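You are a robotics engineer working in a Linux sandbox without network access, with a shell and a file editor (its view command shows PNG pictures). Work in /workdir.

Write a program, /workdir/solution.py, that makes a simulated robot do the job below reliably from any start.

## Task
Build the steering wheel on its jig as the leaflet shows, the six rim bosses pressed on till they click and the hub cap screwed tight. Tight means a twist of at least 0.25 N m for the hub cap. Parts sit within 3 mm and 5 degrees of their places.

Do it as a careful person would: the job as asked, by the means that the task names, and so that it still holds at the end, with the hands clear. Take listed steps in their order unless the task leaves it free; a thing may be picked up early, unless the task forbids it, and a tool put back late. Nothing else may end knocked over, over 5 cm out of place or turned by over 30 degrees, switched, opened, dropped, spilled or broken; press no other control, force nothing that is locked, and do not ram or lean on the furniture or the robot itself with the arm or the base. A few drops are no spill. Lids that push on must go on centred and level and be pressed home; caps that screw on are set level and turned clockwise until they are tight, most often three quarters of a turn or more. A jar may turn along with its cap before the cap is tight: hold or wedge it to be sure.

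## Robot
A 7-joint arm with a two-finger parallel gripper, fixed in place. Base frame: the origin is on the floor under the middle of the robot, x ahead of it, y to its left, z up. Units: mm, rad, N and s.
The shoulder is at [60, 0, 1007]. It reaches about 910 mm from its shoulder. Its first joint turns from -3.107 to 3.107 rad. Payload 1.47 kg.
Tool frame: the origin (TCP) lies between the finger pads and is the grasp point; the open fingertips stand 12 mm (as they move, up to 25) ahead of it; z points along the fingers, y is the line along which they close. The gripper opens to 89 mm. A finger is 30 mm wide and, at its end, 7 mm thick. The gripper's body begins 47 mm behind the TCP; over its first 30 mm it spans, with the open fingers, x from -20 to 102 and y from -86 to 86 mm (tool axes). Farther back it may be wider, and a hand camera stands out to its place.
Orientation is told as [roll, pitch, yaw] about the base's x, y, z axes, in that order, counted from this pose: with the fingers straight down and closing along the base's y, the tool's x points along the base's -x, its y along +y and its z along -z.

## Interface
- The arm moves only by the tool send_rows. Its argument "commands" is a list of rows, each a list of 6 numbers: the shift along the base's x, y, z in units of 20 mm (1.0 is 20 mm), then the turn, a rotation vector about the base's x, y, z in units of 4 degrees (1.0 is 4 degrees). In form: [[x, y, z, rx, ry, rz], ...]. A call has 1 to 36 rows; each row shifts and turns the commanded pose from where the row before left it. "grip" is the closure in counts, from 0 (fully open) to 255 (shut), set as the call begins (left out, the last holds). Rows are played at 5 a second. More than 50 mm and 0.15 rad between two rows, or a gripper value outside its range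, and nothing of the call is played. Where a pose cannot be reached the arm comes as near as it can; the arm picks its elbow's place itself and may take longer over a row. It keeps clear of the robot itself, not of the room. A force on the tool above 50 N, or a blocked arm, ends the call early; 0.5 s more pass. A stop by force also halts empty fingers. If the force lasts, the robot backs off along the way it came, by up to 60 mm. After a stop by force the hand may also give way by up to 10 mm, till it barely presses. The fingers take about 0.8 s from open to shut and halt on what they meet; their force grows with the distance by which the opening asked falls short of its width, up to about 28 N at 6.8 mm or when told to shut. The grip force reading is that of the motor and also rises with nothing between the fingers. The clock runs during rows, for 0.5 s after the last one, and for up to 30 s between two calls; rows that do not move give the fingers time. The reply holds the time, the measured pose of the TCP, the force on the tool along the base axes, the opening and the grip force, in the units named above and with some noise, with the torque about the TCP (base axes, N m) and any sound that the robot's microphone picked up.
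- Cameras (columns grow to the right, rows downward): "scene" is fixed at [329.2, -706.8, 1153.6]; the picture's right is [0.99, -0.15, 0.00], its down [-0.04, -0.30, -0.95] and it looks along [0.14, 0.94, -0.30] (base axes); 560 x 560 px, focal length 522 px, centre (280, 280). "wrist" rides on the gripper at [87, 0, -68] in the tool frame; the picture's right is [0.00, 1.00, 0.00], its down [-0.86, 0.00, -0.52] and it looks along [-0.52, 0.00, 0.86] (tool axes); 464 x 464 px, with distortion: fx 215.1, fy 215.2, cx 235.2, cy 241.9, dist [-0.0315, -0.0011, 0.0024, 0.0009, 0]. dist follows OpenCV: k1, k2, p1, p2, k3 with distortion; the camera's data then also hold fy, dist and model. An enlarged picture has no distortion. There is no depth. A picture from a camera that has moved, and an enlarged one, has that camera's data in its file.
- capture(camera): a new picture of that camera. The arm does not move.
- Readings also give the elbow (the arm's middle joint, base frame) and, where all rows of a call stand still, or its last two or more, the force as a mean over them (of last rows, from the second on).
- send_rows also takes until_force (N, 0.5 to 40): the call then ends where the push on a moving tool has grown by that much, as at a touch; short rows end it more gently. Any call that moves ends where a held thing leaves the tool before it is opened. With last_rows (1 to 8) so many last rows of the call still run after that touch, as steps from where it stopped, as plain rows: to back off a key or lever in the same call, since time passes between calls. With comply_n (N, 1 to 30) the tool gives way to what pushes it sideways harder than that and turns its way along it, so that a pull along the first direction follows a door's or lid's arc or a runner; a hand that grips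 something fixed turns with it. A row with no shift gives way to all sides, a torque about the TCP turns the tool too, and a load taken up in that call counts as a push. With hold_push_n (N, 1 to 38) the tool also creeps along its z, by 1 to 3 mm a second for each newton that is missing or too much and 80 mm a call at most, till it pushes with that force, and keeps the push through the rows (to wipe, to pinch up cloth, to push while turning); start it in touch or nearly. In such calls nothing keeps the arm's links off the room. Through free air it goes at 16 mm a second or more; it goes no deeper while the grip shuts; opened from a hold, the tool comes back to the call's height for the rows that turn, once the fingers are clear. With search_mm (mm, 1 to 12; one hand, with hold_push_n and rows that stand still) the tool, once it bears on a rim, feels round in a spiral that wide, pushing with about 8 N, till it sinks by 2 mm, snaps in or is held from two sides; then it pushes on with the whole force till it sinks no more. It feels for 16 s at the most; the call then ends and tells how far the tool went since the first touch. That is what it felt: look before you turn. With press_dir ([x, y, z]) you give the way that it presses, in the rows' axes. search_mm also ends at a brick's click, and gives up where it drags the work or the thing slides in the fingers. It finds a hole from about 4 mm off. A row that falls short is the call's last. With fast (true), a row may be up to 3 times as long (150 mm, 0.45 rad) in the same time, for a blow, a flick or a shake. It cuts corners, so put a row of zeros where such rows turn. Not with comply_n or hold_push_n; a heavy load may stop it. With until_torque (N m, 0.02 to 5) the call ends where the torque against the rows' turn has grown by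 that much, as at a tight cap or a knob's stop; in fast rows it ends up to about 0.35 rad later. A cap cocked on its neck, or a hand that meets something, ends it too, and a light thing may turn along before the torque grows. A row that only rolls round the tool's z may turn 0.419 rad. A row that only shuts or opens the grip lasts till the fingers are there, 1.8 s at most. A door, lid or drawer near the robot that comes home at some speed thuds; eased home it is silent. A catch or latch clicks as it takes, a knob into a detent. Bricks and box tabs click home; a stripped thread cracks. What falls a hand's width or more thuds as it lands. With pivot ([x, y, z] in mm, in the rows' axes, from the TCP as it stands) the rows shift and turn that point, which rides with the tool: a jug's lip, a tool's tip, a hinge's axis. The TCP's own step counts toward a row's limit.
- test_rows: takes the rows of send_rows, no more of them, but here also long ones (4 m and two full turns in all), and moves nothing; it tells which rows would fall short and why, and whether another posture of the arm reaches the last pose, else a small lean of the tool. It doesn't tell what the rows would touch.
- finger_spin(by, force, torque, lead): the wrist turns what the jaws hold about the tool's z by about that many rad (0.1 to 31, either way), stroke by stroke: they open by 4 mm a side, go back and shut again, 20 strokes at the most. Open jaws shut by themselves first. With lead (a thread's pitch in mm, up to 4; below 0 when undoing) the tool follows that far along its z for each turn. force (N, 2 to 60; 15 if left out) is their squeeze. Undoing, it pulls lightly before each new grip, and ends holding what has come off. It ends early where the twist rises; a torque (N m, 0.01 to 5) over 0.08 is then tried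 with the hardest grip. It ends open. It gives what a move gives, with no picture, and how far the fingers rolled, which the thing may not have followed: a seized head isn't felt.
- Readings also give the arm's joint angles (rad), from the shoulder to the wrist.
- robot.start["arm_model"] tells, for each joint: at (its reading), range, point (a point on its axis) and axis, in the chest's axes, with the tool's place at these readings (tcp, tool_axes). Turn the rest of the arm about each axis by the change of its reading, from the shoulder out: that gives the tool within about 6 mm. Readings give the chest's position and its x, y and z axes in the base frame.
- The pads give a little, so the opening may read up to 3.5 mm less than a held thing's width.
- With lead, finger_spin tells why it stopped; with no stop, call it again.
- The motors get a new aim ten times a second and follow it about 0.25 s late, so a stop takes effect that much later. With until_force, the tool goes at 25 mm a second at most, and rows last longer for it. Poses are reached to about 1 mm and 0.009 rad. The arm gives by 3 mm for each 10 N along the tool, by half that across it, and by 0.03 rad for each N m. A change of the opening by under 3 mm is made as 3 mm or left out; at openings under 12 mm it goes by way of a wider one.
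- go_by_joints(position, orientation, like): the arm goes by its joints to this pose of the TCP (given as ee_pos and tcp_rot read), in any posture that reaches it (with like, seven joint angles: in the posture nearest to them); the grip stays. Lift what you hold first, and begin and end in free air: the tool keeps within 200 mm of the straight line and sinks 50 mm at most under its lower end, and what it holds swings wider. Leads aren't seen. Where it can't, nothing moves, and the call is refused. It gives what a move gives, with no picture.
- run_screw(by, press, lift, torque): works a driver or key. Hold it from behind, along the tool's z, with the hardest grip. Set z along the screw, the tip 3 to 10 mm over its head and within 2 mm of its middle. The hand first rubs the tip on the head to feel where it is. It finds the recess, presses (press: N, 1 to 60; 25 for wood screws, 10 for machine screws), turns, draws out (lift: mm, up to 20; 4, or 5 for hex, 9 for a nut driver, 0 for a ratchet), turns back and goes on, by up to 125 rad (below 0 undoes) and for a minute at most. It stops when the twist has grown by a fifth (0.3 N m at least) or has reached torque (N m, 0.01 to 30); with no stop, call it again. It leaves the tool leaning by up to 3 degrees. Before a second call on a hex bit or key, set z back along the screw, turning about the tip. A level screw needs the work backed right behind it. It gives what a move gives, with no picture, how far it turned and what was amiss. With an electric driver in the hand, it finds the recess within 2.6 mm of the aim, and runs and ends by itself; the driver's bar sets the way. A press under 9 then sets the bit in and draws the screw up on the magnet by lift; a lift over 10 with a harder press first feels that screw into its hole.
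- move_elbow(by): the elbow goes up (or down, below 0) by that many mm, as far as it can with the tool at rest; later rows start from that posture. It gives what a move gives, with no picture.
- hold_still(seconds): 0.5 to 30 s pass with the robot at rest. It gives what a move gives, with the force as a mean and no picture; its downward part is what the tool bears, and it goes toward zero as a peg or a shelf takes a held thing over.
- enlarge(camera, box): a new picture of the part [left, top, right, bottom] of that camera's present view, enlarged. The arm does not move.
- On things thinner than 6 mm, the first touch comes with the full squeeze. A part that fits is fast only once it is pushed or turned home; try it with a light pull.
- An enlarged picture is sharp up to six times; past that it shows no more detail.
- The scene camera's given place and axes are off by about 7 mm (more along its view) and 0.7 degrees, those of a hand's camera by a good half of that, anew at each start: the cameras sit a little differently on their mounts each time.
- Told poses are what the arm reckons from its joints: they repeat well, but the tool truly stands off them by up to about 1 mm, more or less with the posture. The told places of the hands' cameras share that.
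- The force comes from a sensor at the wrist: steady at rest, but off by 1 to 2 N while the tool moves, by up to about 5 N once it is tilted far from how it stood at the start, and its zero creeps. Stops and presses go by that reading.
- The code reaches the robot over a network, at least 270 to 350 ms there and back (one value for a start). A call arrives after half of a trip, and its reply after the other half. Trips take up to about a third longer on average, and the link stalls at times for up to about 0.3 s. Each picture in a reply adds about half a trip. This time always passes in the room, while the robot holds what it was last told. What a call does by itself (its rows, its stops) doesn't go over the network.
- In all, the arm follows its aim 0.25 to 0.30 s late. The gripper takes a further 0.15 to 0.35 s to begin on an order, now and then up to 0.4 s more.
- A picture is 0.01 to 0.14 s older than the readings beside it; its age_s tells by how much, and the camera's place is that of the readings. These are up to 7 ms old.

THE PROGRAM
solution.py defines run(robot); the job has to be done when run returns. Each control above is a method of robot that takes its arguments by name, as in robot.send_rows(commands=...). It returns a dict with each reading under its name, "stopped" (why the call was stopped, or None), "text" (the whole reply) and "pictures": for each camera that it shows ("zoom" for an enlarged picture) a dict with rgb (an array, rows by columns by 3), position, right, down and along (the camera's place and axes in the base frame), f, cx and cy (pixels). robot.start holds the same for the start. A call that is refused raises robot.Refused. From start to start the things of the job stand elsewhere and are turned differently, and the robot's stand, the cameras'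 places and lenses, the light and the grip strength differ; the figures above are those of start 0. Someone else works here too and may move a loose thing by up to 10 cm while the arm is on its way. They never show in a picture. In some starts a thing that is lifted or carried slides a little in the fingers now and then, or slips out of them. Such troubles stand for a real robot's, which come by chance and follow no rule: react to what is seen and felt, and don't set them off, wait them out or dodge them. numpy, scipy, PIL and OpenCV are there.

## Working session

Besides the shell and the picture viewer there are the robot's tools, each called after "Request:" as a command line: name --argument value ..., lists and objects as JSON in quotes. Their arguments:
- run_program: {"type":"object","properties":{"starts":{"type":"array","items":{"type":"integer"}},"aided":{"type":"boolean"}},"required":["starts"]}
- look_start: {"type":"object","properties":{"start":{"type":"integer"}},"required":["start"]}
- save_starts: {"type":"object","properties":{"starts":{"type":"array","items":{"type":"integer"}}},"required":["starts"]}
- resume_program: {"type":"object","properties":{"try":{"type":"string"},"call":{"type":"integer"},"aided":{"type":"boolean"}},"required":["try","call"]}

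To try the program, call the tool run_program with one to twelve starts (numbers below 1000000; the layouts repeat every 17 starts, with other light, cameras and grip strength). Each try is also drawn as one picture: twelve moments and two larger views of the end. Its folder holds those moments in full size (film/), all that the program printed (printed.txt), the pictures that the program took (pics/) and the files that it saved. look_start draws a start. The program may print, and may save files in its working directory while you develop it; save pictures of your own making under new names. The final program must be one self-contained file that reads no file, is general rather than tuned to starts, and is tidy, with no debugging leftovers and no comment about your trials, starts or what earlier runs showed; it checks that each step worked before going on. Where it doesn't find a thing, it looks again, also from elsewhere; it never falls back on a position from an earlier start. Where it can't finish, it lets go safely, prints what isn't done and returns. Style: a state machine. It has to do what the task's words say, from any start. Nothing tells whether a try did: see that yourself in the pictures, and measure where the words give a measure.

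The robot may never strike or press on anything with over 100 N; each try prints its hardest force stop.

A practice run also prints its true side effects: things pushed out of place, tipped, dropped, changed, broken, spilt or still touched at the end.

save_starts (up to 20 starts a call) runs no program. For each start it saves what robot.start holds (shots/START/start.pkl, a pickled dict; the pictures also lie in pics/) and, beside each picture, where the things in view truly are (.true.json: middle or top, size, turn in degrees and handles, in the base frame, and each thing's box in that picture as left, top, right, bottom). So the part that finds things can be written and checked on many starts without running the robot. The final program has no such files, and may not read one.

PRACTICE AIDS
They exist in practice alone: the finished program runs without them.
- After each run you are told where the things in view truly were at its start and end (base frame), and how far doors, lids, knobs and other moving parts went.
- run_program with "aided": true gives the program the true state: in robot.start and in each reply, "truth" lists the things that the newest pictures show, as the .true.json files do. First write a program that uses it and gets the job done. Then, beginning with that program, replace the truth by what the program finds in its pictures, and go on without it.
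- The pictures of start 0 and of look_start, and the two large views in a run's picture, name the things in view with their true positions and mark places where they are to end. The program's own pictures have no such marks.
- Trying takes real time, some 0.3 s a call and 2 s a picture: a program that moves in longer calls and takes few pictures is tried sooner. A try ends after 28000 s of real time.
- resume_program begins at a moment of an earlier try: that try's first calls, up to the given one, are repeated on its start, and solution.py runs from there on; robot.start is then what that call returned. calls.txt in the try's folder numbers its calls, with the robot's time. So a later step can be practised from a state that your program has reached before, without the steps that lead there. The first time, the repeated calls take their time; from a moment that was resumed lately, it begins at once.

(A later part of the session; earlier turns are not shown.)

```bash
cd /workdir/dev; cat p0_head.py p1_shape.py p2_models.py p3_view.py
```

```text
"""Builds the ship's steering wheel on its jig: spokes, rim segments, rim bosses, hub cap.

Every thing is described by a small 3D model whose edges are fitted to the hand camera's pictures.
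A state machine takes one part at a time from the bench to its seat and checks each step.
Units are mm, rad, N and s; poses are 4 x 4 matrices in the base frame.
"""
from contextlib import suppress
from dataclasses import dataclass, field
from enum import Enum, auto
from functools import cached_property, lru_cache
from itertools import islice, product

import cv2
import numpy as np
from scipy.spatial import ConvexHull
from scipy.spatial.transform import Rotation

PI = np.pi
SIXTH = PI / 3
X, Y, Z = np.eye(3)

BENCH_GUESS = 740.0     # a workbench's height, for the first look only; it is then felt
PLATE_TOP = 12.0        # the jig's plate over the bench
SHOULDER = np.array([60.0, 0.0, 1007.0])


# ---------------------------------------------------------------- poses

def pose(place=(0, 0, 0), turn=(0, 0, 0)):
    """The pose with this place and this rotation vector."""
    result = np.eye(4)
    result[:3, :3] = Rotation.from_rotvec(np.array(turn, float)).as_matrix()
    result[:3, 3] = place
    return result


def yawed(angle):
    return pose(turn=Z * angle)


def shifted(frame, shift):
    """The frame moved along the base's axes."""
    return pose(shift) @ frame


def turned_about(point, turn):
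    return pose(point, turn) @ pose(-point)


def inverse(frame):
    result = np.eye(4)
    result[:3, :3] = frame[:3, :3].T
    result[:3, 3] = -frame[:3, :3].T @ frame[:3, 3]
    return result


def apply(frame, points):
    return np.asarray(points, float) @ frame[:3, :3].T + frame[:3, 3]


def turn_between(start, end):
    """The rotation vector, in base axes, that turns one frame into the other."""
    return Rotation.from_matrix(end[:3, :3] @ start[:3, :3].T).as_rotvec()


def heading(frame, axis=0):
    return np.arctan2(frame[1, axis], frame[0, axis])


def lean(frame):
    """The angle between the frame's z and the vertical line."""
    return np.arccos(min(1.0, abs(frame[2, 2])))


def off_upright(frame):
    return np.arccos(np.clip(frame[2, 2], -1, 1))


def wrap(angle, period=2 * PI):
    return (angle + period / 2) % period - period / 2


def unit(vectors):
    return vectors / np.maximum(np.linalg.norm(vectors, axis=-1, keepdims=True), 1e-9)


def length(vector):
    return float(np.linalg.norm(vector))


def padded(points, margin):
    """The points, each also moved by the margin to four sides."""
    return np.vstack([points + margin * way for way in (X, -X, Y, -Y)])
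# ---------------------------------------------------------------- models

class Shape:
    """A rigid thing: points along its edges, its turned surfaces, and convex solids that fill it."""

    PLANES = 16

    def __init__(self, step=2.0):
        self.step = step
        self.edges = np.zeros((0, 6))
        self.turned = np.zeros((0, 8))
        self.planes = np.zeros((0, self.PLANES, 4))
        self.spheres = np.zeros((0, 4))
        self.corners = []

    def count(self, distance):
        return max(1, int(round(distance / self.step)))

    def line(self, *points):
        for start, end in zip(np.array(points[:-1], float), np.array(points[1:], float)):
            n = self.count(length(end - start))
            along = start + np.outer((np.arange(n) + 0.5) / n, end - start)
            self.edges = np.vstack([self.edges, np.c_[along, np.tile(unit(end - start), (n, 1))]])

    def arc(self, centre, radius, start=0.0, end=2 * PI):
        n = max(self.count(radius * (end - start)), int(2.5 * (end - start)))
        angle = start + (np.arange(n) + 0.5) / n * (end - start)
        outward = np.c_[np.cos(angle), np.sin(angle), np.zeros(n)]
        self.edges = np.vstack([self.edges, np.c_[centre + radius * outward, np.cross(Z, outward)]])

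    def solid(self, corners):
        corners = np.array(corners, float)
        planes = ConvexHull(corners).equations
        planes = planes[np.unique(np.round(planes, 3) + 0.0, axis=0, return_index=True)[1]]
        middle = corners.mean(0)
        self.planes = np.vstack([self.planes, np.resize(planes, (1, self.PLANES, 4))])
        self.spheres = np.vstack([self.spheres, [*middle, np.linalg.norm(corners - middle, axis=1).max()]])
        self.corners.append(corners)

    def prism(self, outline, bottom, top, edges=True):
        self.solid([(x, y, z) for x, y in outline for z in (bottom, top)])
        if edges:
            for z in (bottom, top):
                self.line(*[(x, y, z) for x, y in [*outline, outline[0]]])
            for x, y in outline:
                self.line((x, y, bottom), (x, y, top))

    def box(self, xs, ys, zs, edges=True):
        self.prism([(xs[0], ys[0]), (xs[1], ys[0]), (xs[1], ys[1]), (xs[0], ys[1])], *zs, edges)

    def lathe(self, origin, axis, profile, edges=True):
        """A turned body; the profile lists (distance along the axis, radius)."""
        angle = np.arange(14) * 2 * PI / 14
        circle = np.outer(np.cos(angle), Y) + np.outer(np.sin(angle), np.cross(axis, Y))
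        for (t0, r0), (t1, r1) in zip(profile[:-1], profile[1:]):
            self.solid(np.vstack([origin + axis * t0 + circle * r0, origin + axis * t1 + circle * r1]))
            if edges:
                n = self.count(t1 - t0)
                part = (np.arange(n) + 0.5) / n
                rows = np.c_[origin + np.outer(t0 + part * (t1 - t0), axis), np.tile(axis, (n, 1)),
                             r0 + part * (r1 - r0), np.full(n, (r1 - r0) / (t1 - t0))]
                self.turned = np.vstack([self.turned, rows])

    def peg(self, place, radius, bottom, top):
        """An upright pin with a tapered tip."""
        origin = np.array([*place, 0.0])
        self.lathe(origin, Z, [(bottom, radius), (top - 1.8, radius), (top, 1.8)])
        self.arc(origin + Z * bottom, radius)
        self.arc(origin + Z * top, 1.8)

    def add(self, other, frame):
        """Takes over another shape, placed at this frame."""
        rotation = frame[:3, :3].T
        edges, turned = other.edges.copy(), other.turned.copy()
        planes, spheres = other.planes.copy(), other.spheres.copy()
        for rows in (edges, turned):
            rows[:, :3], rows[:, 3:6] = apply(frame, rows[:, :3]), rows[:, 3:6] @ rotation
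        planes[..., :3] = planes[..., :3] @ rotation
        planes[..., 3] -= planes[..., :3] @ frame[:3, 3]
        spheres[:, :3] = apply(frame, spheres[:, :3])
        self.edges, self.turned = np.vstack([self.edges, edges]), np.vstack([self.turned, turned])
        self.planes, self.spheres = np.vstack([self.planes, planes]), np.vstack([self.spheres, spheres])
        self.corners += [apply(frame, corners) for corners in other.corners]

    def outline(self, eye):
        """Edge points and their directions as seen from the eye, and which of them exist from there."""
        centre, axis, radius, slope = self.turned[:, :3], self.turned[:, 3:6], self.turned[:, 6:7], self.turned[:, 7:]
        height = ((eye - centre) * axis).sum(1, keepdims=True)
        across = eye - centre - height * axis
        cos = (radius + slope * height) / np.maximum(np.linalg.norm(across, axis=1, keepdims=True), 1e-6)
        sin = np.sqrt(np.clip(1 - cos ** 2, 0, 1))
        points, tangents = [self.edges[:, :3]], [self.edges[:, 3:]]
        for side in (1, -1):
            outward = cos * unit(across) + side * sin * np.cross(axis, unit(across))
            points.append(centre + radius * outward)
            tangents.append(unit(axis + slope * outward))
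        exists = np.r_[np.ones(len(self.edges), bool), np.tile(abs(cos[:, 0]) < 0.95, 2)]
        return np.vstack(points), np.vstack(tangents), exists

    def hides(self, points, eye, grow):
        """Which points have this shape, grown by so many mm, between them and the eye."""
        rays = eye - points
        offset = self.spheres[None, :, :3] - points[:, None]
        along = np.maximum(np.einsum("nsk,nk->ns", offset, unit(rays)), 0)
        point, solid = np.nonzero((offset ** 2).sum(2) - along ** 2 < (self.spheres[:, 3] + 2 * max(grow, 0)) ** 2)
        planes = self.planes[solid]
        outside = np.einsum("mpk,mk->mp", planes[..., :3], points[point]) + planes[..., 3] - grow
        rate = np.einsum("mpk,mk->mp", planes[..., :3], rays[point])
        cross = -outside / np.where(abs(rate) < 1e-9, 1e-9, rate)
        enter = np.where(rate <= -1e-9, cross, 0).max(1, initial=0)
        leave = np.where(rate > -1e-9, cross, 1).min(1, initial=1)
        hidden = np.zeros(len(points), bool)
        hidden[point[enter < leave]] = True
        return hidden

    def clearances(self, points, enough=30.0):
        """How far, at least, each of the points lies outside the shape."""
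        apart = np.linalg.norm(points[:, None] - self.spheres[:, :3], axis=2) - self.spheres[:, 3]
        point, solid = np.nonzero(apart < enough)
        planes = self.planes[solid]
        outside = np.einsum("mpk,mk->mp", planes[..., :3], points[point]) + planes[..., 3]
        apart[point, solid] = np.maximum(outside.max(1), apart[point, solid])
        return apart.min(1, initial=enough)

    @cached_property
    def skin(self):
        """Points all over the finished shape."""
        centre, axis, radius = self.turned[:, :3], self.turned[:, 3:6], self.turned[:, 6:7]
        rings = [centre + radius * (np.cos(a) * Y + np.sin(a) * np.cross(axis, Y)) for a in np.arange(12) * PI / 6]
        return np.vstack([self.edges[:, :3], *rings, *self.corners])

    @cached_property
    def hull(self):
        corners = np.vstack(self.corners)
        return corners[ConvexHull(corners).vertices]


def polar(radius, angle):
    return radius * np.cos(angle), radius * np.sin(angle)


def ring(radius, height, count, start=0.0):
    return [(*polar(radius, start + 2 * PI * k / count), height) for k in range(count)]




def spoke_shape():
    """x runs from the wheel's centre along the spoke; z is 0 under it."""
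    shape = Shape()
    shape.box((19.9, 47.4), (-9, 9), (0.3, 19.7))
    shape.arc((33, 0, 20), 4.1)
    shape.arc((33, 0, 0), 4.1)
    shape.box((94, 121.7), (-7, 7), (7.8, 19.5))
    for side in (1, -1):
        ends = []
        for radius in (94.2, 121.9):
            angles = sorted(side * np.arcsin(y / radius) for y in (7, 24.9))
            shape.arc(Z * 0.3, radius, *angles)
            shape.arc(Z * 7.8, radius, *angles)
            ends.append((np.sqrt(radius ** 2 - 24.9 ** 2), side * 24.9))
        shape.line((*ends[0], 0.3), (*ends[1], 0.3), (*ends[1], 7.8), (*ends[0], 7.8), (*ends[0], 0.3))
        shape.prism([(94.2, 0), (121.9, 0), ends[1], ends[0]], 0, 7.8, edges=False)
        shape.peg((106.9, side * 16.45), 2.95, 7.8, 18.1)
    shape.peg((108, 0), 3, 20, 26)
    axis = Z * 10.1
    shape.lathe(axis, X, [(48, 7), (51, 8), (54, 5.9)], edges=False)
    shape.lathe(axis, X, [(54, 5.9), (58, 7.4), (62, 8), (66, 8.2), (72, 7.85), (78, 7), (85, 5.6)])
    shape.lathe(axis, X, [(85, 5.6), (88, 7), (94, 6)], edges=False)
    shape.lathe(axis, X, [(122, 5.8), (136, 5.7), (143, 7.4), (150, 8.7), (158, 9.1), (164, 8.3), (169, 5.8), (172, 2.5)])
    return shape


def segment_shape():
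    """The origin is the wheel's centre, and x runs through the segment's middle."""
    shape = Shape()

    def half_angles(gap, inset=0):
        return {radius: SIXTH / 2 - np.arcsin((gap + inset) / radius) for radius in (94 + inset, 122 - inset)}

    upper, lower = half_angles(7.6), half_angles(25.9)
    for halves, z in ((half_angles(7.6, 1), 20), (upper, 19), (upper, 9), (lower, 1.2)):
        for radius, half in halves.items():
            shape.arc(Z * z, radius, -half, half)
        for side in (1, -1):
            shape.line(*[(*polar(radius, side * half), z) for radius, half in halves.items()])
    cuts = np.linspace(-1, 1, 7)
    for halves, bottom, top in ((upper, 8.5, 19.5), (lower, 0.5, 8.5)):
        for pair in zip(cuts[:-1], cuts[1:]):
            corners = [polar(radius, cut * half) for radius, half in halves.items() for cut in pair]
            shape.prism(corners, bottom, top, edges=False)
        for corner in [polar(radius, side * half) for radius, half in halves.items() for side in (1, -1)]:
            shape.line((*corner, bottom + 0.5), (*corner, top - 0.5))
    for side in (1, -1):
        shape.arc((*polar(108, side * 0.3713), 20), 4.55)
        shape.arc((*polar(108, side * 0.3713), 19), 3.6)
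    return shape


def boss_shape():
    shape = Shape(step=1.5)
    shape.lathe(Z * 0, Z, [(0, 13.5), (7.8, 13.5), (10.3, 11.5), (12, 4)])
    for z, radius in ((0, 4.0), (0, 13.5), (7.8, 13.5), (10.3, 11.5)):
        shape.arc(Z * z, radius)
    return shape


def cap_shape():
    shape = Shape()
    shape.lathe(Z * 0, Z, [(0, 46.3), (2.15, 46.3)], edges=False)
    shape.arc(Z * 0, 46.3)
    shape.arc(Z * 2.15, 45.8)
    shape.prism([polar(18, k * SIXTH) for k in range(6)], 3.7, 15.1)
    shape.line(*[(*polar(16.8, k * SIXTH), 16.15) for k in range(7)])
    shape.arc(Z * 16.15, 13.9)
    shape.lathe(Z * 0, Z, [(17, 13.9), (20, 12.6), (23, 9.5), (25.7, 4)])
    return shape


def hub_shape():
    """The hub as it sits on the jig, with its slots, its pegs and its thread."""
    shape, sector = Shape(step=3.0), Shape(step=2.5)
    shape.lathe(Z * 0, Z, [(PLATE_TOP, 47.1), (17.6, 47.1)], edges=False)
    shape.arc(Z * PLATE_TOP, 47.1)
    shape.prism([polar(20.1, (k + 0.5) * SIXTH) for k in range(6)], 17.6, 30.9, edges=False)
    shape.lathe(Z * 0, Z, [(30.9, 15), (37.5, 15)])
    shape.arc(Z * 37.5, 15)
    shape.lathe(Z * 0, Z, [(37.5, 5.8), (49.9, 5.8), (50.9, 4.9)])
    shape.arc(Z * 50.9, 4.9)
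    sector.line((43.55, -10.5, 30.9), (17.4, -10.5, 30.9), (17.4, 10.5, 30.9), (43.55, 10.5, 30.9))
    slot = np.arcsin(10.5 / 44.8)
    sector.arc(Z * 30.9, 44.8, slot, SIXTH - slot)
    wedge = [polar(21, SIXTH / 2)] + [polar(44.8, angle) for angle in (slot, SIXTH / 2, SIXTH - slot)]
    sector.prism(wedge, 17.6, 30.9, edges=False)
    sector.peg((33, 0), 2.9, 17.6, 28.9)
    for k in range(6):
        shape.add(sector, yawed(k * SIXTH))
    return shape


def jig_shape():
    """The plate with its pads, its posts and the hub; the origin is on the bench, and x runs along a spoke's seat."""
    shape, sector = Shape(step=3.0), Shape(step=2.5)
    shape.lathe(Z * 0, Z, [(0, 141), (PLATE_TOP, 141)], edges=False)
    shape.arc(Z * PLATE_TOP, 141)
    shape.add(HUB, np.eye(4))
    sector.box((98, 118.1), (-18.1, 18.1), (PLATE_TOP, 17.6))
    for side in (1, -1):
        sector.box((126.7, 135.6), (side * 6.8, side * 15), (PLATE_TOP, 27.9))
        sector.box((127.7, 134.6), (side * 7.8, side * 14), (PLATE_TOP, 30.4), edges=False)
    sector.arc((*polar(72.05, SIXTH / 2), PLATE_TOP + 0.2), 3.7)
    for k in range(6):
        shape.add(sector, yawed(k * SIXTH))
    return shape


def on_leaflet(left, up):
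    """A point of the leaflet's face; the origin is the middle of its foot, and x runs toward its back."""
    return up * np.sin(0.53), left, up * np.cos(0.53)


def leaflet_shape():
    """The leaning leaflet with the room behind it, where its stand is."""
    shape = Shape(step=8.0)
    face = [on_leaflet(left, up) for left, up in ((216, 0), (216, 305), (-216, 305), (-216, 0))]
    shape.line(*face, face[0])
    shape.solid(face + [(200, left, 0) for left in (216, -216)])
    return shape


def fingertip(opening):
    """How far the fingertips stand ahead of the TCP."""
    return np.sqrt(55 ** 2 - (opening / 2 - 8.93) ** 2) - 30.04


@lru_cache(maxsize=None)
def hand_shape(opening):
    """The gripper in the tool frame, for an opening in whole mm."""
    shape, tip, half = Shape(step=6.0), fingertip(opening), opening / 2
    for side in (1, -1):
        shape.box((-15, 15), (side * half, side * (half + 6.5)), (tip - 38, tip))
        shape.box((-7.8, 7.8), (side * (half + 6.5), side * (half + 13)), (tip - 38, tip - 7))
    shape.step = 25.0
    for side in (1, -1):
        knuckle = [(x, side * y) for x, y in ((-15, half), (15, half), (19, half + 34), (-19, half + 34))]
        shape.prism(knuckle, tip - 56, tip - 38)
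        shape.box((-20, 20), (side * half, side * (half + 42)), (-77, tip - 56))
    shape.box((-38, 38), (-62, 62), (-190, -62))
    return shape


@lru_cache(maxsize=None)
def hand_points(opening):
    """Points on the gripper, its camera, the box on its back and the wrist."""
    fittings = Shape(step=20.0)
    fittings.box((55, 104), (-30, 30), (-105, -47))
    fittings.box((-80, -38), (-30, 30), (-175, -115))
    fittings.step = 60.0
    fittings.box((-50, 50), (-50, 50), (-310, -190))
    return np.vstack([hand_shape(opening).skin, fittings.skin])


HUB = hub_shape()
JIG, LEAFLET = jig_shape(), leaflet_shape()
# ---------------------------------------------------------------- pictures and fitting

class View:
    """A picture with its camera; 'told' is the camera's pose as the robot reckons it."""

    def __init__(self, picture):
        axes = Rotation.from_matrix(np.array([picture[k] for k in ("right", "down", "along")], float).T)
        self.told = pose(picture["position"], axes.as_rotvec())
        self.focal = float(picture["f"])
        self.centre = np.array([picture["cx"], picture["cy"]], float) - 0.5
        self.rgb = np.asarray(picture["rgb"])[..., :3]
        self.smooth = cv2.GaussianBlur(self.rgb.astype(np.float32), (0, 0), 0.9)
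        self.camera, self.tool, self.hand = self.told, None, None

    def pixels(self, seen):
        """The pixels of points given in the camera's frame."""
        return seen[..., :2] / np.maximum(seen[..., 2:], 1.0) * self.focal + self.centre

    def project(self, points):
        return self.pixels(apply(inverse(self.camera), points))

    def inside(self, pixels, margin=0):
        return ((pixels >= margin) & (pixels <= np.array(self.rgb.shape[1::-1]) - 1 - margin)).all(-1)

    def on_level(self, pixels, height):
        """Where the rays through these pixels meet a level plane."""
        pixels = np.atleast_2d(pixels)
        rays = np.c_[(pixels - self.centre) / self.focal, np.ones(len(pixels))] @ self.camera[:3, :3].T
        return self.camera[:3, 3] + rays * ((height - self.camera[2, 3]) / np.minimum(rays[:, 2:], -1e-3))

    def colours(self, pixels):
        flat = pixels.reshape(len(pixels), -1, 2).astype(np.float32)
        found = cv2.remap(self.smooth, flat[..., 0], flat[..., 1], cv2.INTER_LINEAR, borderMode=cv2.BORDER_REPLICATE)
        return found.reshape(*pixels.shape[:-1], 3)

    @cached_property
    def classes(self):
        """How much each pixel looks like each material, from 0 to 1. The grey bench sets the white."""
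        level = np.log(self.smooth + 6)
        tint = level[..., ::2] - level[..., 1:2]
        light = np.percentile(level[..., 1], 80)
        bright = tint[(level[..., 1] >= light - 0.15) & (abs(tint).max(2) < 0.2)]
        white = np.zeros(2)
        for width in (0.3, 0.08, 0.08, 0.08):
            near = bright[np.linalg.norm(bright - white, axis=1) < width]
            white = np.median(near, axis=0) if len(near) else white
        red, blue = np.moveaxis(tint - white, 2, 0)
        margins = {"wood": ((red + 0.75 * blue) / 0.08, (red - 0.08) / 0.1),
                   "brass": ((-0.5 * blue - red - 0.02) / 0.05, (-blue - 0.15) / 0.1),
                   "bronze": ((-0.62 * blue - red) / 0.05, (-blue - 0.45) / 0.15),
                   "green": ((-red - 0.2 * blue - 0.02) / 0.06, (0.06 - blue) / 0.06, (blue + 0.3) / 0.1),
                   "tan": ((red - 0.05) / 0.05, (-blue - red) / 0.04),
                   "grey": ((0.16 - np.hypot(red, blue)) / 0.06, (level[..., 1] - light + 0.75) / 0.15)}
        return {name: np.clip(np.min(each, axis=0), 0, 1) for name, each in margins.items()}

    def values(self, chart, points):
        """What a chart over the picture's pixels holds for these points; 0 outside of it."""
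        pixels = self.project(points)
        seen = self.inside(pixels)
        columns, rows = np.moveaxis((pixels * seen[..., None] + 0.5).astype(int), -1, 0)
        return chart[rows, columns] * seen

    def shows(self, material, points):
        return self.values(self.classes[material], points)

    def covered(self, things):
        """The pixels on or next to these things, each given as (shape, pose, ...)."""
        mask = np.zeros(self.rgb.shape[:2], np.uint8)
        for shape, frame, *_ in things:
            into = inverse(self.camera) @ frame
            for seen in (apply(into, corners) for corners in shape.corners):
                if seen[:, 2].min() < 20:
                    seen = np.linspace(seen[:, None], seen[None], 12).reshape(-1, 3)
                    seen = seen[seen[:, 2] > 20]
                if len(seen):
                    cv2.fillConvexPoly(mask, cv2.convexHull(np.round(self.pixels(seen)).astype(np.int32)), 1)
        return cv2.dilate(mask, np.ones((5, 5))) > 0

    def contrast(self, pixels, normals, reach):
        """Edge strength at steps along each normal: (steps, strength, plain slope). Hue counts over shade."""
        steps = np.arange(-np.ceil(reach) - 1.5, np.ceil(reach) + 1.6, 0.5)
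        line = pixels[:, None] + normals[:, None] * steps[:, None]
        side = normals[:, None, ::-1] * (1.5, -1.5)
        colour = (self.colours(line - side) + self.colours(line) + self.colours(line + side)) / 3
        change, level = colour[:, 4:] - colour[:, :-4], colour[:, 2:-2].mean(2, keepdims=True) + 14
        hue = unit(colour[:, 2:-2] + 4)
        shade = (change * hue).sum(2, keepdims=True)
        slope = np.sqrt(((change - shade * hue) ** 2).sum(2) + 0.15 * shade[..., 0] ** 2)
        return steps[2:-2], slope / level[..., 0], np.linalg.norm(change, axis=2)


EDGE_STRENGTH = 0.035


@dataclass
class Sight:
    """One shape in one view. 'relation' gives its pose in the camera's frame for the fit's unknowns."""
    view: View
    shape: Shape
    relation: object
    covers: list = field(default_factory=list)
    weight: float = 1.0

    def trace(self, unknowns):
        """Chooses the edge points that can be seen; covers are (shape, pose in the base frame, margin)."""
        relation = self.relation(unknowns)
        eye = inverse(relation)[:3, 3]
        points, tangents, keep = self.shape.outline(eye)
        seen = apply(relation, points)
        keep &= (seen[:, 2] > 20) & self.view.inside(self.view.pixels(seen), 4)
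        keep &= abs((unit(points - eye) * tangents).sum(1)) < 0.93
        keep[keep] = ~self.shape.hides(points[keep], eye, -0.25)
        for shape, frame, margin in self.covers:
            into = inverse(frame) @ self.view.camera
            keep[keep] = ~shape.hides(apply(into, seen[keep]), into[:3, 3], margin)
        self.kept, self.points, self.tangents = keep, points[keep], tangents[keep]

    def place(self, unknowns):
        """Pixels, normals and pixels per mm of the traced points."""
        relation = self.relation(unknowns)
        seen = apply(relation, self.points)
        pixels = self.view.pixels(seen)
        along = unit(self.view.pixels(apply(relation, self.points + 0.1 * self.tangents)) - pixels)
        return pixels, along[:, ::-1] * (1, -1), self.view.focal / np.maximum(seen[:, 2], 1.0)

    def match(self, unknowns, reach):
        """Finds the picture's edge within so many mm of each traced point."""
        pixels, self.normals, self.scale = self.place(unknowns)
        self.found, self.trust = pixels, np.zeros(len(pixels))
        if not len(pixels):
            return
        span = np.clip(reach * self.scale, 2.0, 45.0)[:, None]
        steps, strength, slope = self.view.contrast(pixels, self.normals, span.max())
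        peak = np.zeros(slope.shape, bool)
        peak[:, 1:-1] = (slope[:, 1:-1] >= slope[:, :-2]) & (slope[:, 1:-1] > slope[:, 2:])
        peak &= (abs(steps) <= span) & (strength > EDGE_STRENGTH)
        merit = peak * np.sqrt(np.minimum(strength, 0.4)) * np.exp(-0.7 * (steps / span) ** 2)
        rows, best = np.arange(len(pixels)), np.clip(merit.argmax(1), 1, len(steps) - 2)
        before, at, after = (slope[rows, best + k] for k in (-1, 0, 1))
        offset = steps[best] + 0.25 * np.clip((before - after) / np.minimum(before - 2 * at + after, -1e-6), -1, 1)
        self.found = pixels + self.normals * offset[:, None]
        self.trust = (merit[rows, best] > 0) * np.minimum(strength[rows, best] / 0.12, 1.0)

    def misses(self, unknowns):
        """How far, in mm, each traced point lies off the edge that was found for it."""
        pixels = self.view.pixels(apply(self.relation(unknowns), self.points))
        return ((pixels - self.found) * self.normals).sum(1) / self.scale

    def support(self, unknowns):
        """The share of the traced points that lie on an edge of the picture."""
        near = abs(self.misses(unknowns)) < np.maximum(0.6, 1.0 / self.scale)
        return float((near & (self.trust > 0)).sum() / max(len(near), 20))


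def fit(sights, spread, reaches, start=None):
    """Robust least squares over the sights' edges. 'spread' tells how far each unknown may lie from zero."""
    spread = np.array(spread, float)
    unknowns = np.zeros(len(spread)) if start is None else np.array(start, float)
    for reach in reaches:
        for sight in sights:
            sight.trace(unknowns)
            sight.match(unknowns, reach)
        trust = np.concatenate([sight.trust * sight.weight for sight in sights])
        limit = np.concatenate([np.maximum(0.3 * reach, 0.5 / sight.scale) for sight in sights])

        def misses(values):
            return np.concatenate([sight.misses(values) for sight in sights])

        base = misses(unknowns)
        slopes = np.array([misses(unknowns + 1e-3 * row) - base for row in np.diag(spread)]).T * 1e3
        step = np.zeros(len(spread))
        for _ in range(6):
            weights = trust / (1 + ((base + slopes @ step) / limit) ** 2) ** 2
            normal = slopes.T @ (slopes * weights[:, None]) + np.eye(len(spread))
            step = -np.linalg.solve(normal, slopes.T @ (weights * base) + unknowns / spread)
        unknowns = unknowns + step * spread
    return unknowns


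def refine(views, shape, frame, about, spread, reaches, covers):
    """Fits a shape's pose by shifts and turns in the frame 'about'; gives the pose and its support."""
    local = inverse(about) @ frame
    sights = [Sight(view, shape, lambda x, camera=inverse(view.camera) @ about: camera @ pose(x[:3], x[3:]) @ local,
                    [view.hand, *covers]) for view in views]
    x = fit(sights, spread, reaches)
    return about @ pose(x[:3], x[3:]) @ local, np.average([sight.support(x) for sight in sights],
                                                          weights=[len(sight.points) + 20 for sight in sights])


@dataclass
class Pattern:
    """Where a thing shows which material: probes are (material, weight, points), and the first point is the anchor."""
    probes: list
    turns: np.ndarray
    cell: float = 4.0

    def spot(self, view, level, least=0.55):
        """The poses on a level plane at which the view shows this pattern, with their scores, the best first."""
        material, anchor = self.probes[0][0], np.array(self.probes[0][2][0], float)
        rows, columns = np.nonzero(view.classes[material] > 0.4)
        seeds = view.on_level(np.c_[columns, rows], level + anchor[2])
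        seeds = seeds[np.linalg.norm((seeds - SHOULDER)[:, :2], axis=1) < 1000]
        seeds = seeds[np.unique(np.round(seeds / self.cell), axis=0, return_index=True)[1]]
        scores = np.zeros((len(self.turns), len(seeds)))
        for score, turn in zip(scores, self.turns):
            alive = np.arange(len(seeds))
            for index, (material, weight, points) in enumerate(self.probes):
                spots = seeds[alive, None] + apply(yawed(turn), points - anchor)
                score[alive] += weight * view.shows(material, spots).mean(1)
                alive = alive[score[alive] + sum(max(w, 0) for _, w, _ in self.probes[index + 1:]) >= least]
        found = []
        while scores.size and scores.max() >= least and len(found) < 80:
            best = scores.max()
            turn, seed = np.unravel_index(scores.argmax(), scores.shape)
            change = wrap(self.turns - self.turns[turn])
            alike, near = abs(change) < 0.5, np.linalg.norm(seeds - seeds[seed], axis=1) < 6 * self.cell
            peak = np.maximum(scores[np.ix_(alike, near)] - best + 0.08, 0)
            place = np.average(seeds[near], 0, peak.sum(0))
            angle = self.turns[turn] + np.average(change[alike], 0, peak.sum(1))
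            found.append((best, pose(place, Z * angle) @ pose(-anchor)))
            scores[np.ix_(abs(change) < 0.8, near)] = 0
        return found


def oval(left, up, width, height):
    return [on_leaflet(left + width * x, up + height * y) for x, y, _ in ring(1, 0, 12, 0.26)]


ALL_ROUND = np.radians(np.arange(0, 360, 5))
JIG_PATTERN = Pattern([
    ("green", 0.5, ring(108, 17, 6) + ring(109, 17, 6, 0.09) + ring(109, 17, 6, -0.09)),
    ("tan", 0.5, ring(75, 12, 6, 0.3) + ring(125, 12, 6, SIXTH / 2)),
    ("tan", -0.5, ring(185, 6, 12))], ALL_ROUND, cell=6.0)
LEAFLET_PATTERN = Pattern([
    ("brass", 0.4, [on_leaflet(left + step, up) for left, up in ((27, 70), (156, 62), (-123, 60)) for step in (0, 9, -9)]),
    ("wood", 0.6, oval(24, 68, 51, 37) + oval(-124, 60, 39, 39)),
    ("wood", -0.6, oval(24, 68, 80, 62) + oval(-124, 60, 68, 66))], np.radians(np.arange(0, 360, 2)), cell=3.0)
```

```bash
cd /workdir/dev; cat p4_kinds.py p5_arm.py
```

```text
# ---------------------------------------------------------------- the parts

@dataclass
class Site:
    """Where a part is gripped: the pads touch it up to 'rise' over this point, and the fingertips go 'depth' past that."""
    point: tuple
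    angles: tuple
    width: float
    rise: float
    depth: float
    floor: float = 1.3
    cost: float = 0.0


@dataclass(eq=False)
class Kind:
    """A kind of part. It is fitted by its first site and 'entry' deep; 'doubts' are moves that change its looks little."""
    name: str
    material: str
    shape: Shape
    pattern: Pattern
    sites: list
    seats: list
    entry: float
    proud: float = 0.0
    round: bool = False
    doubts: tuple = ()

    @cached_property
    def middle(self):
        return (self.shape.hull.min(0) + self.shape.hull.max(0)) / 2

    @cached_property
    def size(self):
        return float(np.linalg.norm(self.shape.hull - self.middle, axis=1).max())


ACROSS, ALONG = (PI / 2, -PI / 2), (0.0, PI)
SPOKE = Kind(
    "spoke", "wood", spoke_shape(),
    Pattern([("wood", 0.65, [(x, 0, 12) for x in (98, 24, 42, 60, 68, 78, 90, 117, 130, 150, 160, 167)]),
             ("wood", 0.35, [(x, y, 8) for x in (99, 115) for y in (19, -19)]),
             ("wood", -1.0, [(x, y, 10) for x in (30, 55, 76, 138, 160) for y in (24, -24)]
              + [(4, 0, 10), (186, 0, 10), (107, 40, 4), (107, -40, 4)])], ALL_ROUND),
    [Site((68.5, 0, 10.1), ACROSS, 16.4, 0.0, 7.1), Site((33, 0, 10), ACROSS, 18.0, 6.0, 13.0, cost=0.3),
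     Site((155, 0, 10.1), ACROSS, 18.2, 0.0, 7.1, cost=3.0)],
    [pose(Z * 18, Z * k * SIXTH) for k in range(6)], entry=13.0,
    doubts=tuple(pose(X * shift) for shift in (4, -4)))
SEGMENT = Kind(
    "rim segment", "wood", segment_shape(),
    Pattern([("wood", 1.0, [(108, 0, 12)] + [(*polar(r, a), 12) for r in (100, 116) for a in (-0.4, -0.2, 0, 0.2, 0.4)]),
             ("wood", -1.0, [(*polar(r, a), 10) for r in (78, 138) for a in (-0.35, 0, 0.35)]
              + [(*polar(108, a), 12) for a in (-0.62, 0.62)])], ALL_ROUND),
    [Site((*polar(107.4, a), 10), (a, a + PI), 29.2, 6.0, 12.0, cost=4 * abs(a)) for a in (0.0, 0.18, -0.18, 0.34, -0.34)],
    [pose(Z * 18, Z * (k + 0.5) * SIXTH) for k in range(6)], entry=11.0,
    doubts=tuple(yawed(turn) for turn in (0.04, -0.04, 0.08, -0.08)))
BOSS = Kind(
    "rim boss", "brass", boss_shape(),
    Pattern([("brass", 1.0, [(0, 0, 7)] + ring(7, 7, 6)), ("brass", -1.0, ring(25, 5, 8))], np.zeros(1), cell=2.5),
    [Site((0, 0, 4), tuple(np.arange(24) * PI / 12), 27.0, 3.0, 5.5)],
    [pose((*polar(108, k * SIXTH), 38)) for k in range(6)], entry=6.0, proud=2.0, round=True,
    doubts=(turned_about(Z * 6, X * PI),))
CAP = Kind(
    "hub cap", "brass", cap_shape(),
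    Pattern([("brass", 0.2, [(0, 0, 18)] + ring(8, 18, 4)), ("tan", 0.8, ring(24, 3, 6) + ring(38, 2, 10)),
             ("tan", -0.8, ring(60, 2, 12))], np.zeros(1)),
    [Site((0, 0, 9.5), tuple((np.arange(6) + 0.5) * SIXTH), 31.2, 2.5, 6.5, floor=3.5)],
    [pose(Z * 38)], entry=13.0, proud=7.0, round=True, doubts=tuple(yawed(turn) for turn in (0.25, 0.5, -0.25)))
KINDS = (SPOKE, SEGMENT, BOSS, CAP)


@dataclass(eq=False)
class Part:
    kind: Kind
    pose: np.ndarray

    @property
    def middle(self):
        return apply(self.pose, self.kind.middle)

    @property
    def hull(self):
        return apply(self.pose, self.kind.shape.hull)

    def apart(self, frame, weights=(1, 1, 1)):
        """How far the part lies from that pose, at its worst point; a round part's spin doesn't count."""
        spin = heading(inverse(frame) @ self.pose) if self.kind.round else 0.0
        return np.linalg.norm((self.hull - apply(frame @ yawed(spin), self.kind.shape.hull)) * weights, axis=1).max()


LYING = (10, 10, 1e-3, 1e-5, 1e-5, 0.2)         # how freely a pose is fitted: shifts, then turns
ANYHOW = (5, 5, 5, 0.3, 0.3, 0.3)
IN_HAND = (4, 1.5, 4, 0.08, 0.15, 0.05)
IN_PLACE = (1.5, 1.5, 1e-3, 1e-5, 1e-5, 0.005)
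COARSE, FINE = (8, 5, 3, 2, 1.2, 0.8), (3, 2, 1.2, 0.8)
POOR_FIT, FAIR_FIT, GOOD_FIT, SURE_FIT = 0.45, 0.6, 0.78, 0.9


def locate(views, kind, guesses, about, spread, covers=()):
    """The part's pose that fits the views best, and its support. In doubt, the first guess and the right way up win."""
    def improved(best, frame, reaches):
        other = refine(views, kind.shape, frame, about, spread, reaches, covers)
        return other if other[1] + 0.08 * (other[0] - best[0])[2, 2] > best[1] + 0.02 else best

    best = refine(views, kind.shape, guesses[0], about, spread, FINE[1:], covers)
    for count, guess in enumerate(guesses):
        if best[1] < (GOOD_FIT if count else SURE_FIT):
            best = improved(best, guess, COARSE[1:] if count else COARSE)
    if 0.25 < best[1] < FAIR_FIT:
        best = improved(best, best[0], COARSE)
    for doubt in kind.doubts:
        if 0.35 < best[1] < SURE_FIT:
            best = improved(best, best[0] @ doubt, FINE)
    return best


def rough_poses(views, charts, kind, place, level):
    """Poses of a part that lies anyhow near this place, one for each way to rest and to point, the likeliest first.

    The charts tell, pixel by pixel, what speaks for the part. Random poses are bred toward those
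    that have much of it at points in the part and little at points just round it.
    """
    random, flock, kept = np.random.default_rng(0), 600, 30
    points = random.uniform(kind.shape.hull.min(0) - 7, kind.shape.hull.max(0) + 7, (4000, 3))
    apart = kind.shape.clearances(points)
    points = np.vstack([points[apart < 0][:60], points[(apart > 2) & (apart < 7)][:60]]) - kind.middle
    weights = np.repeat([1, -0.7], 60) / 60
    found = []
    for roll, yaw in product((0, PI, PI / 2, -PI / 2), np.arange(4) * PI / 2):
        rest = Rotation.from_rotvec(X * roll)
        scatter = np.array([10 + kind.size / 4, 10 + kind.size / 4, 12, 0.25, 0.25, 0.6])
        poses = np.tile([*place, 0, 0, yaw], (flock, 1))
        for scale in (1, *0.4 * 0.8 ** np.arange(13)):
            poses += random.normal(size=poses.shape) * scatter * scale
            turns = Rotation.from_euler("xyz", poses[:, 3:]) * rest
            spots = points @ turns.inv().as_matrix() + poses[:, None, :3]
            scores = np.mean([view.values(chart, spots) @ weights for view, chart in zip(views, charts)], 0)
            scores -= 0.05 * np.maximum(level - spots[:, :60, 2].min(1), 0) + 0.1 * (poses[:, 3:5] ** 2).sum(1)
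            order = np.argsort(-scores)
            poses = np.repeat(poses[order[:kept]], flock // kept, 0)
        found.append((scores.max(), pose(poses[0, :3], turns[order[0]].as_rotvec()) @ pose(-kind.middle)))
    frames = [frame for _, frame in sorted(found, key=lambda pair: -pair[0])]
    if kind.round:
        frames += [pose(apply(frames[0], kind.middle), (*polar(tilt, way), 0)) @ pose(-kind.middle)
                   for tilt, way in product(np.arange(5) * PI / 4, np.arange(8) * PI / 4)]
    return [frame for count, frame in enumerate(frames) if all(Part(kind, frame).apart(other) > 3 for other in frames[:count])]


# ---------------------------------------------------------------- the arm

ZERO_ORIENTATION = np.diag([-1.0, 1.0, -1.0, 1.0])
POINTING_DOWN = np.diag([1.0, -1.0, -1.0, 1.0])
FULLY_OPEN = 89
STILL = [0.0] * 6


class Setback(Exception):
    """A step didn't work out as it should."""


def reachable(tool, slack=0.0):
    """Whether the arm is long enough for this pose, with its wrist off its column and off the ends of its range."""
    x, y, z = -apply(inverse(tool), SHOULDER)
    return (np.hypot(z - 247, np.hypot(x, y) - 76) < 640 + slack and abs(np.arctan2(y, x)) < 2.8 + slack / 40
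            and radius_of(apply(tool, -Z * 247)) > 200 - slack)


def from_station(azimuth, radius, height, twist=0.0, roll=0.0, pitch=0.0):
    """A tool pose in terms of the arm: with no twist the camera is on the outside; pitch points the fingers outward."""
    place = SHOULDER * (1, 1, 0) + (*polar(radius, azimuth), height)
    return pose(place, Z * azimuth) @ pose(turn=(roll, -pitch, 0)) @ yawed(twist) @ POINTING_DOWN


def azimuth_of(point):
    return np.arctan2(point[1] - SHOULDER[1], point[0] - SHOULDER[0])


def radius_of(point):
    return length(point[:2] - SHOULDER[:2])


def station_of(tool):
    azimuth = azimuth_of(tool[:3, 3])
    frame = yawed(-azimuth) @ tool @ POINTING_DOWN
    swing = unit(np.cross(Z, frame[:3, 2])) * off_upright(frame)
    twist = heading(pose(turn=-swing) @ frame)
    return np.array([azimuth, radius_of(tool[:3, 3]), tool[2, 3], twist, swing[0], -swing[1]])


def pointing_down(place, twist):
    return from_station(azimuth_of(place), radius_of(place), place[2], twist)


class Arm:
    """The robot's controls, with the commanded pose and the hand camera's calibration kept track of."""

    def __init__(self, robot):
        self.robot = robot
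        self.read(robot.start)
        self.aim = self.tool
        self.lens = View(robot.start["pictures"]["wrist"])
        self.mount = inverse(self.tool) @ self.lens.told
        self.correction = np.eye(4)
        self.heard, self.cramped = "", False

    def read(self, reply):
        turn = Rotation.from_euler("xyz", reply["tcp_rot"]).as_rotvec()
        self.tool = pose(reply["ee_pos"], turn) @ ZERO_ORIENTATION
        self.opening = float(reply["opening"])
        self.joints = reply["joint angles"]
        self.force = np.array(reply["wrist_force"], float)

    @property
    def askew(self):
        """Whether the elbow has wandered off to one side or the wrist has flipped."""
        aside = self.joints[0] - azimuth_of(apply(self.tool, -Z * 247))
        return abs(aside) > 1.2 or abs(self.joints[4]) > 1.8 or self.joints[5] < 0

    def call(self, name, **arguments):
        try:
            reply = getattr(self.robot, name)(**arguments)
        except self.robot.Refused as refusal:
            raise Setback(f"{name} was refused: {refusal}") from refusal
        if "ee_pos" in reply:
            self.read(reply)
        self.heard += str(reply.get("heard", ""))
        return reply

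    def rows_through(self, targets, pace):
        rows, here = [], self.aim
        for target in targets:
            shift, turn = target[:3, 3] - here[:3, 3], turn_between(here, target)
            count = int(max(length(shift) / pace, length(turn) / 0.14)) + 1
            rows += [[float(value) / count for value in (*shift / 20, *np.degrees(turn) / 4)]] * count
            here = target
        return rows

    def play(self, rows, end, opening=None, **options):
        """Plays rows that lead to the pose 'end' and gives the last reply."""
        if opening is not None:
            options["grip"] = int(np.clip(round((89.3 - opening) / 0.351), 0, 255))
        for first in range(0, len(rows), 36):
            reply = self.call("send_rows", commands=rows[first:first + 36], **options)
            if reply["stopped"]:
                break
        self.aim = self.tool if reply["stopped"] else end
        return reply

    def move(self, *targets, opening=None, pace=46.0, **options):
        """A move through free air; what it misses its end by is partly made up for in the next one."""
        reply = self.play(self.rows_through(targets, pace), targets[-1], opening, **options)
        if reply["stopped"] or length((self.tool - self.aim)[:3, 3]) > 4:
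            self.aim, self.cramped = self.tool, not reply["stopped"]
            raise Setback(f"a move fell short: {reply['stopped'] or 'out of reach'}")
        self.aim = shifted(self.aim, 0.4 * (self.tool - self.aim)[:3, 3])

    def back_off(self, shift):
        """A short way out of trouble; the next move starts from wherever it ends."""
        end = shifted(self.aim, shift)
        self.play(self.rows_through([end], 12.0) + [STILL], end)
        self.aim = self.tool

    def feel(self, target, force, pace=4.0):
        """A move that ends at a touch; gives the reply."""
        start, way = self.aim, unit((target - self.aim)[:3, 3])
        reply = self.play(self.rows_through([target], pace), target, until_force=force)
        if reply["stopped"]:
            self.aim = shifted(start, way * (way @ (self.tool - start)[:3, 3]))
        return reply

    def push_down(self, limit, done):
        """From a touch on, pushes ever harder and gives way to the sides, till it is done or the force is at its limit."""
        zero = self.force
        for _ in range(16):
            force = self.force - zero
            if done() or force[2] > limit - 1.5 or length(force) > limit + 2:
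                break
            depth = min(3.5, (limit - force[2]) / 2.8)
            target = shifted(self.aim, (*force[:2] / 6, -depth))
            self.play(self.rows_through([target], 2.0) + [STILL], target)

    def grip(self, opening):
        self.play([STILL], self.aim, opening)

    def swing_to(self, tool):
        """Goes by the joints into the posture with the elbow up."""
        azimuth, _, _, twist, _, _ = station_of(tool)
        orientation = Rotation.from_matrix((tool @ ZERO_ORIENTATION)[:3, :3]).as_euler("xyz")
        self.call("go_by_joints", position=tool[:3, 3].tolist(), orientation=orientation.tolist(),
                  like=[float(azimuth), 0.0, 0.0, 1.9, 0.0, 1.2, float(-twist)])
        self.aim, self.cramped = self.tool, False

    def look(self, points=None):
        """A picture from the hand's camera, enlarged to show these points, or else all of its view."""
        size = min(self.lens.rgb.shape[:2])
        box = [0, 0, size, size]
        if points is not None:
            self.lens.camera = self.tool @ self.mount @ self.correction
            pixels = np.clip(self.lens.project(points), 0, size)
            side = int(np.clip(1.1 * np.ptp(pixels, axis=0).max() + 16, size / 6 + 1, size))
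            left, top = np.clip((pixels.min(0) + pixels.max(0) - side) / 2, 0, size - side).astype(int).tolist()
            box = [left, top, left + side, top + side]
        view = View(self.call("enlarge", camera="wrist", box=box)["pictures"]["zoom"])
        self.mount[:3, 3] += 0.25 * (inverse(self.tool) @ view.told - self.mount)[:3, 3]
        self.tool = view.told @ inverse(self.mount)
        view.camera, view.tool = view.told @ self.correction, self.tool
        view.hand = (hand_shape(round(self.opening)), self.tool, 1.5)
        return view
```

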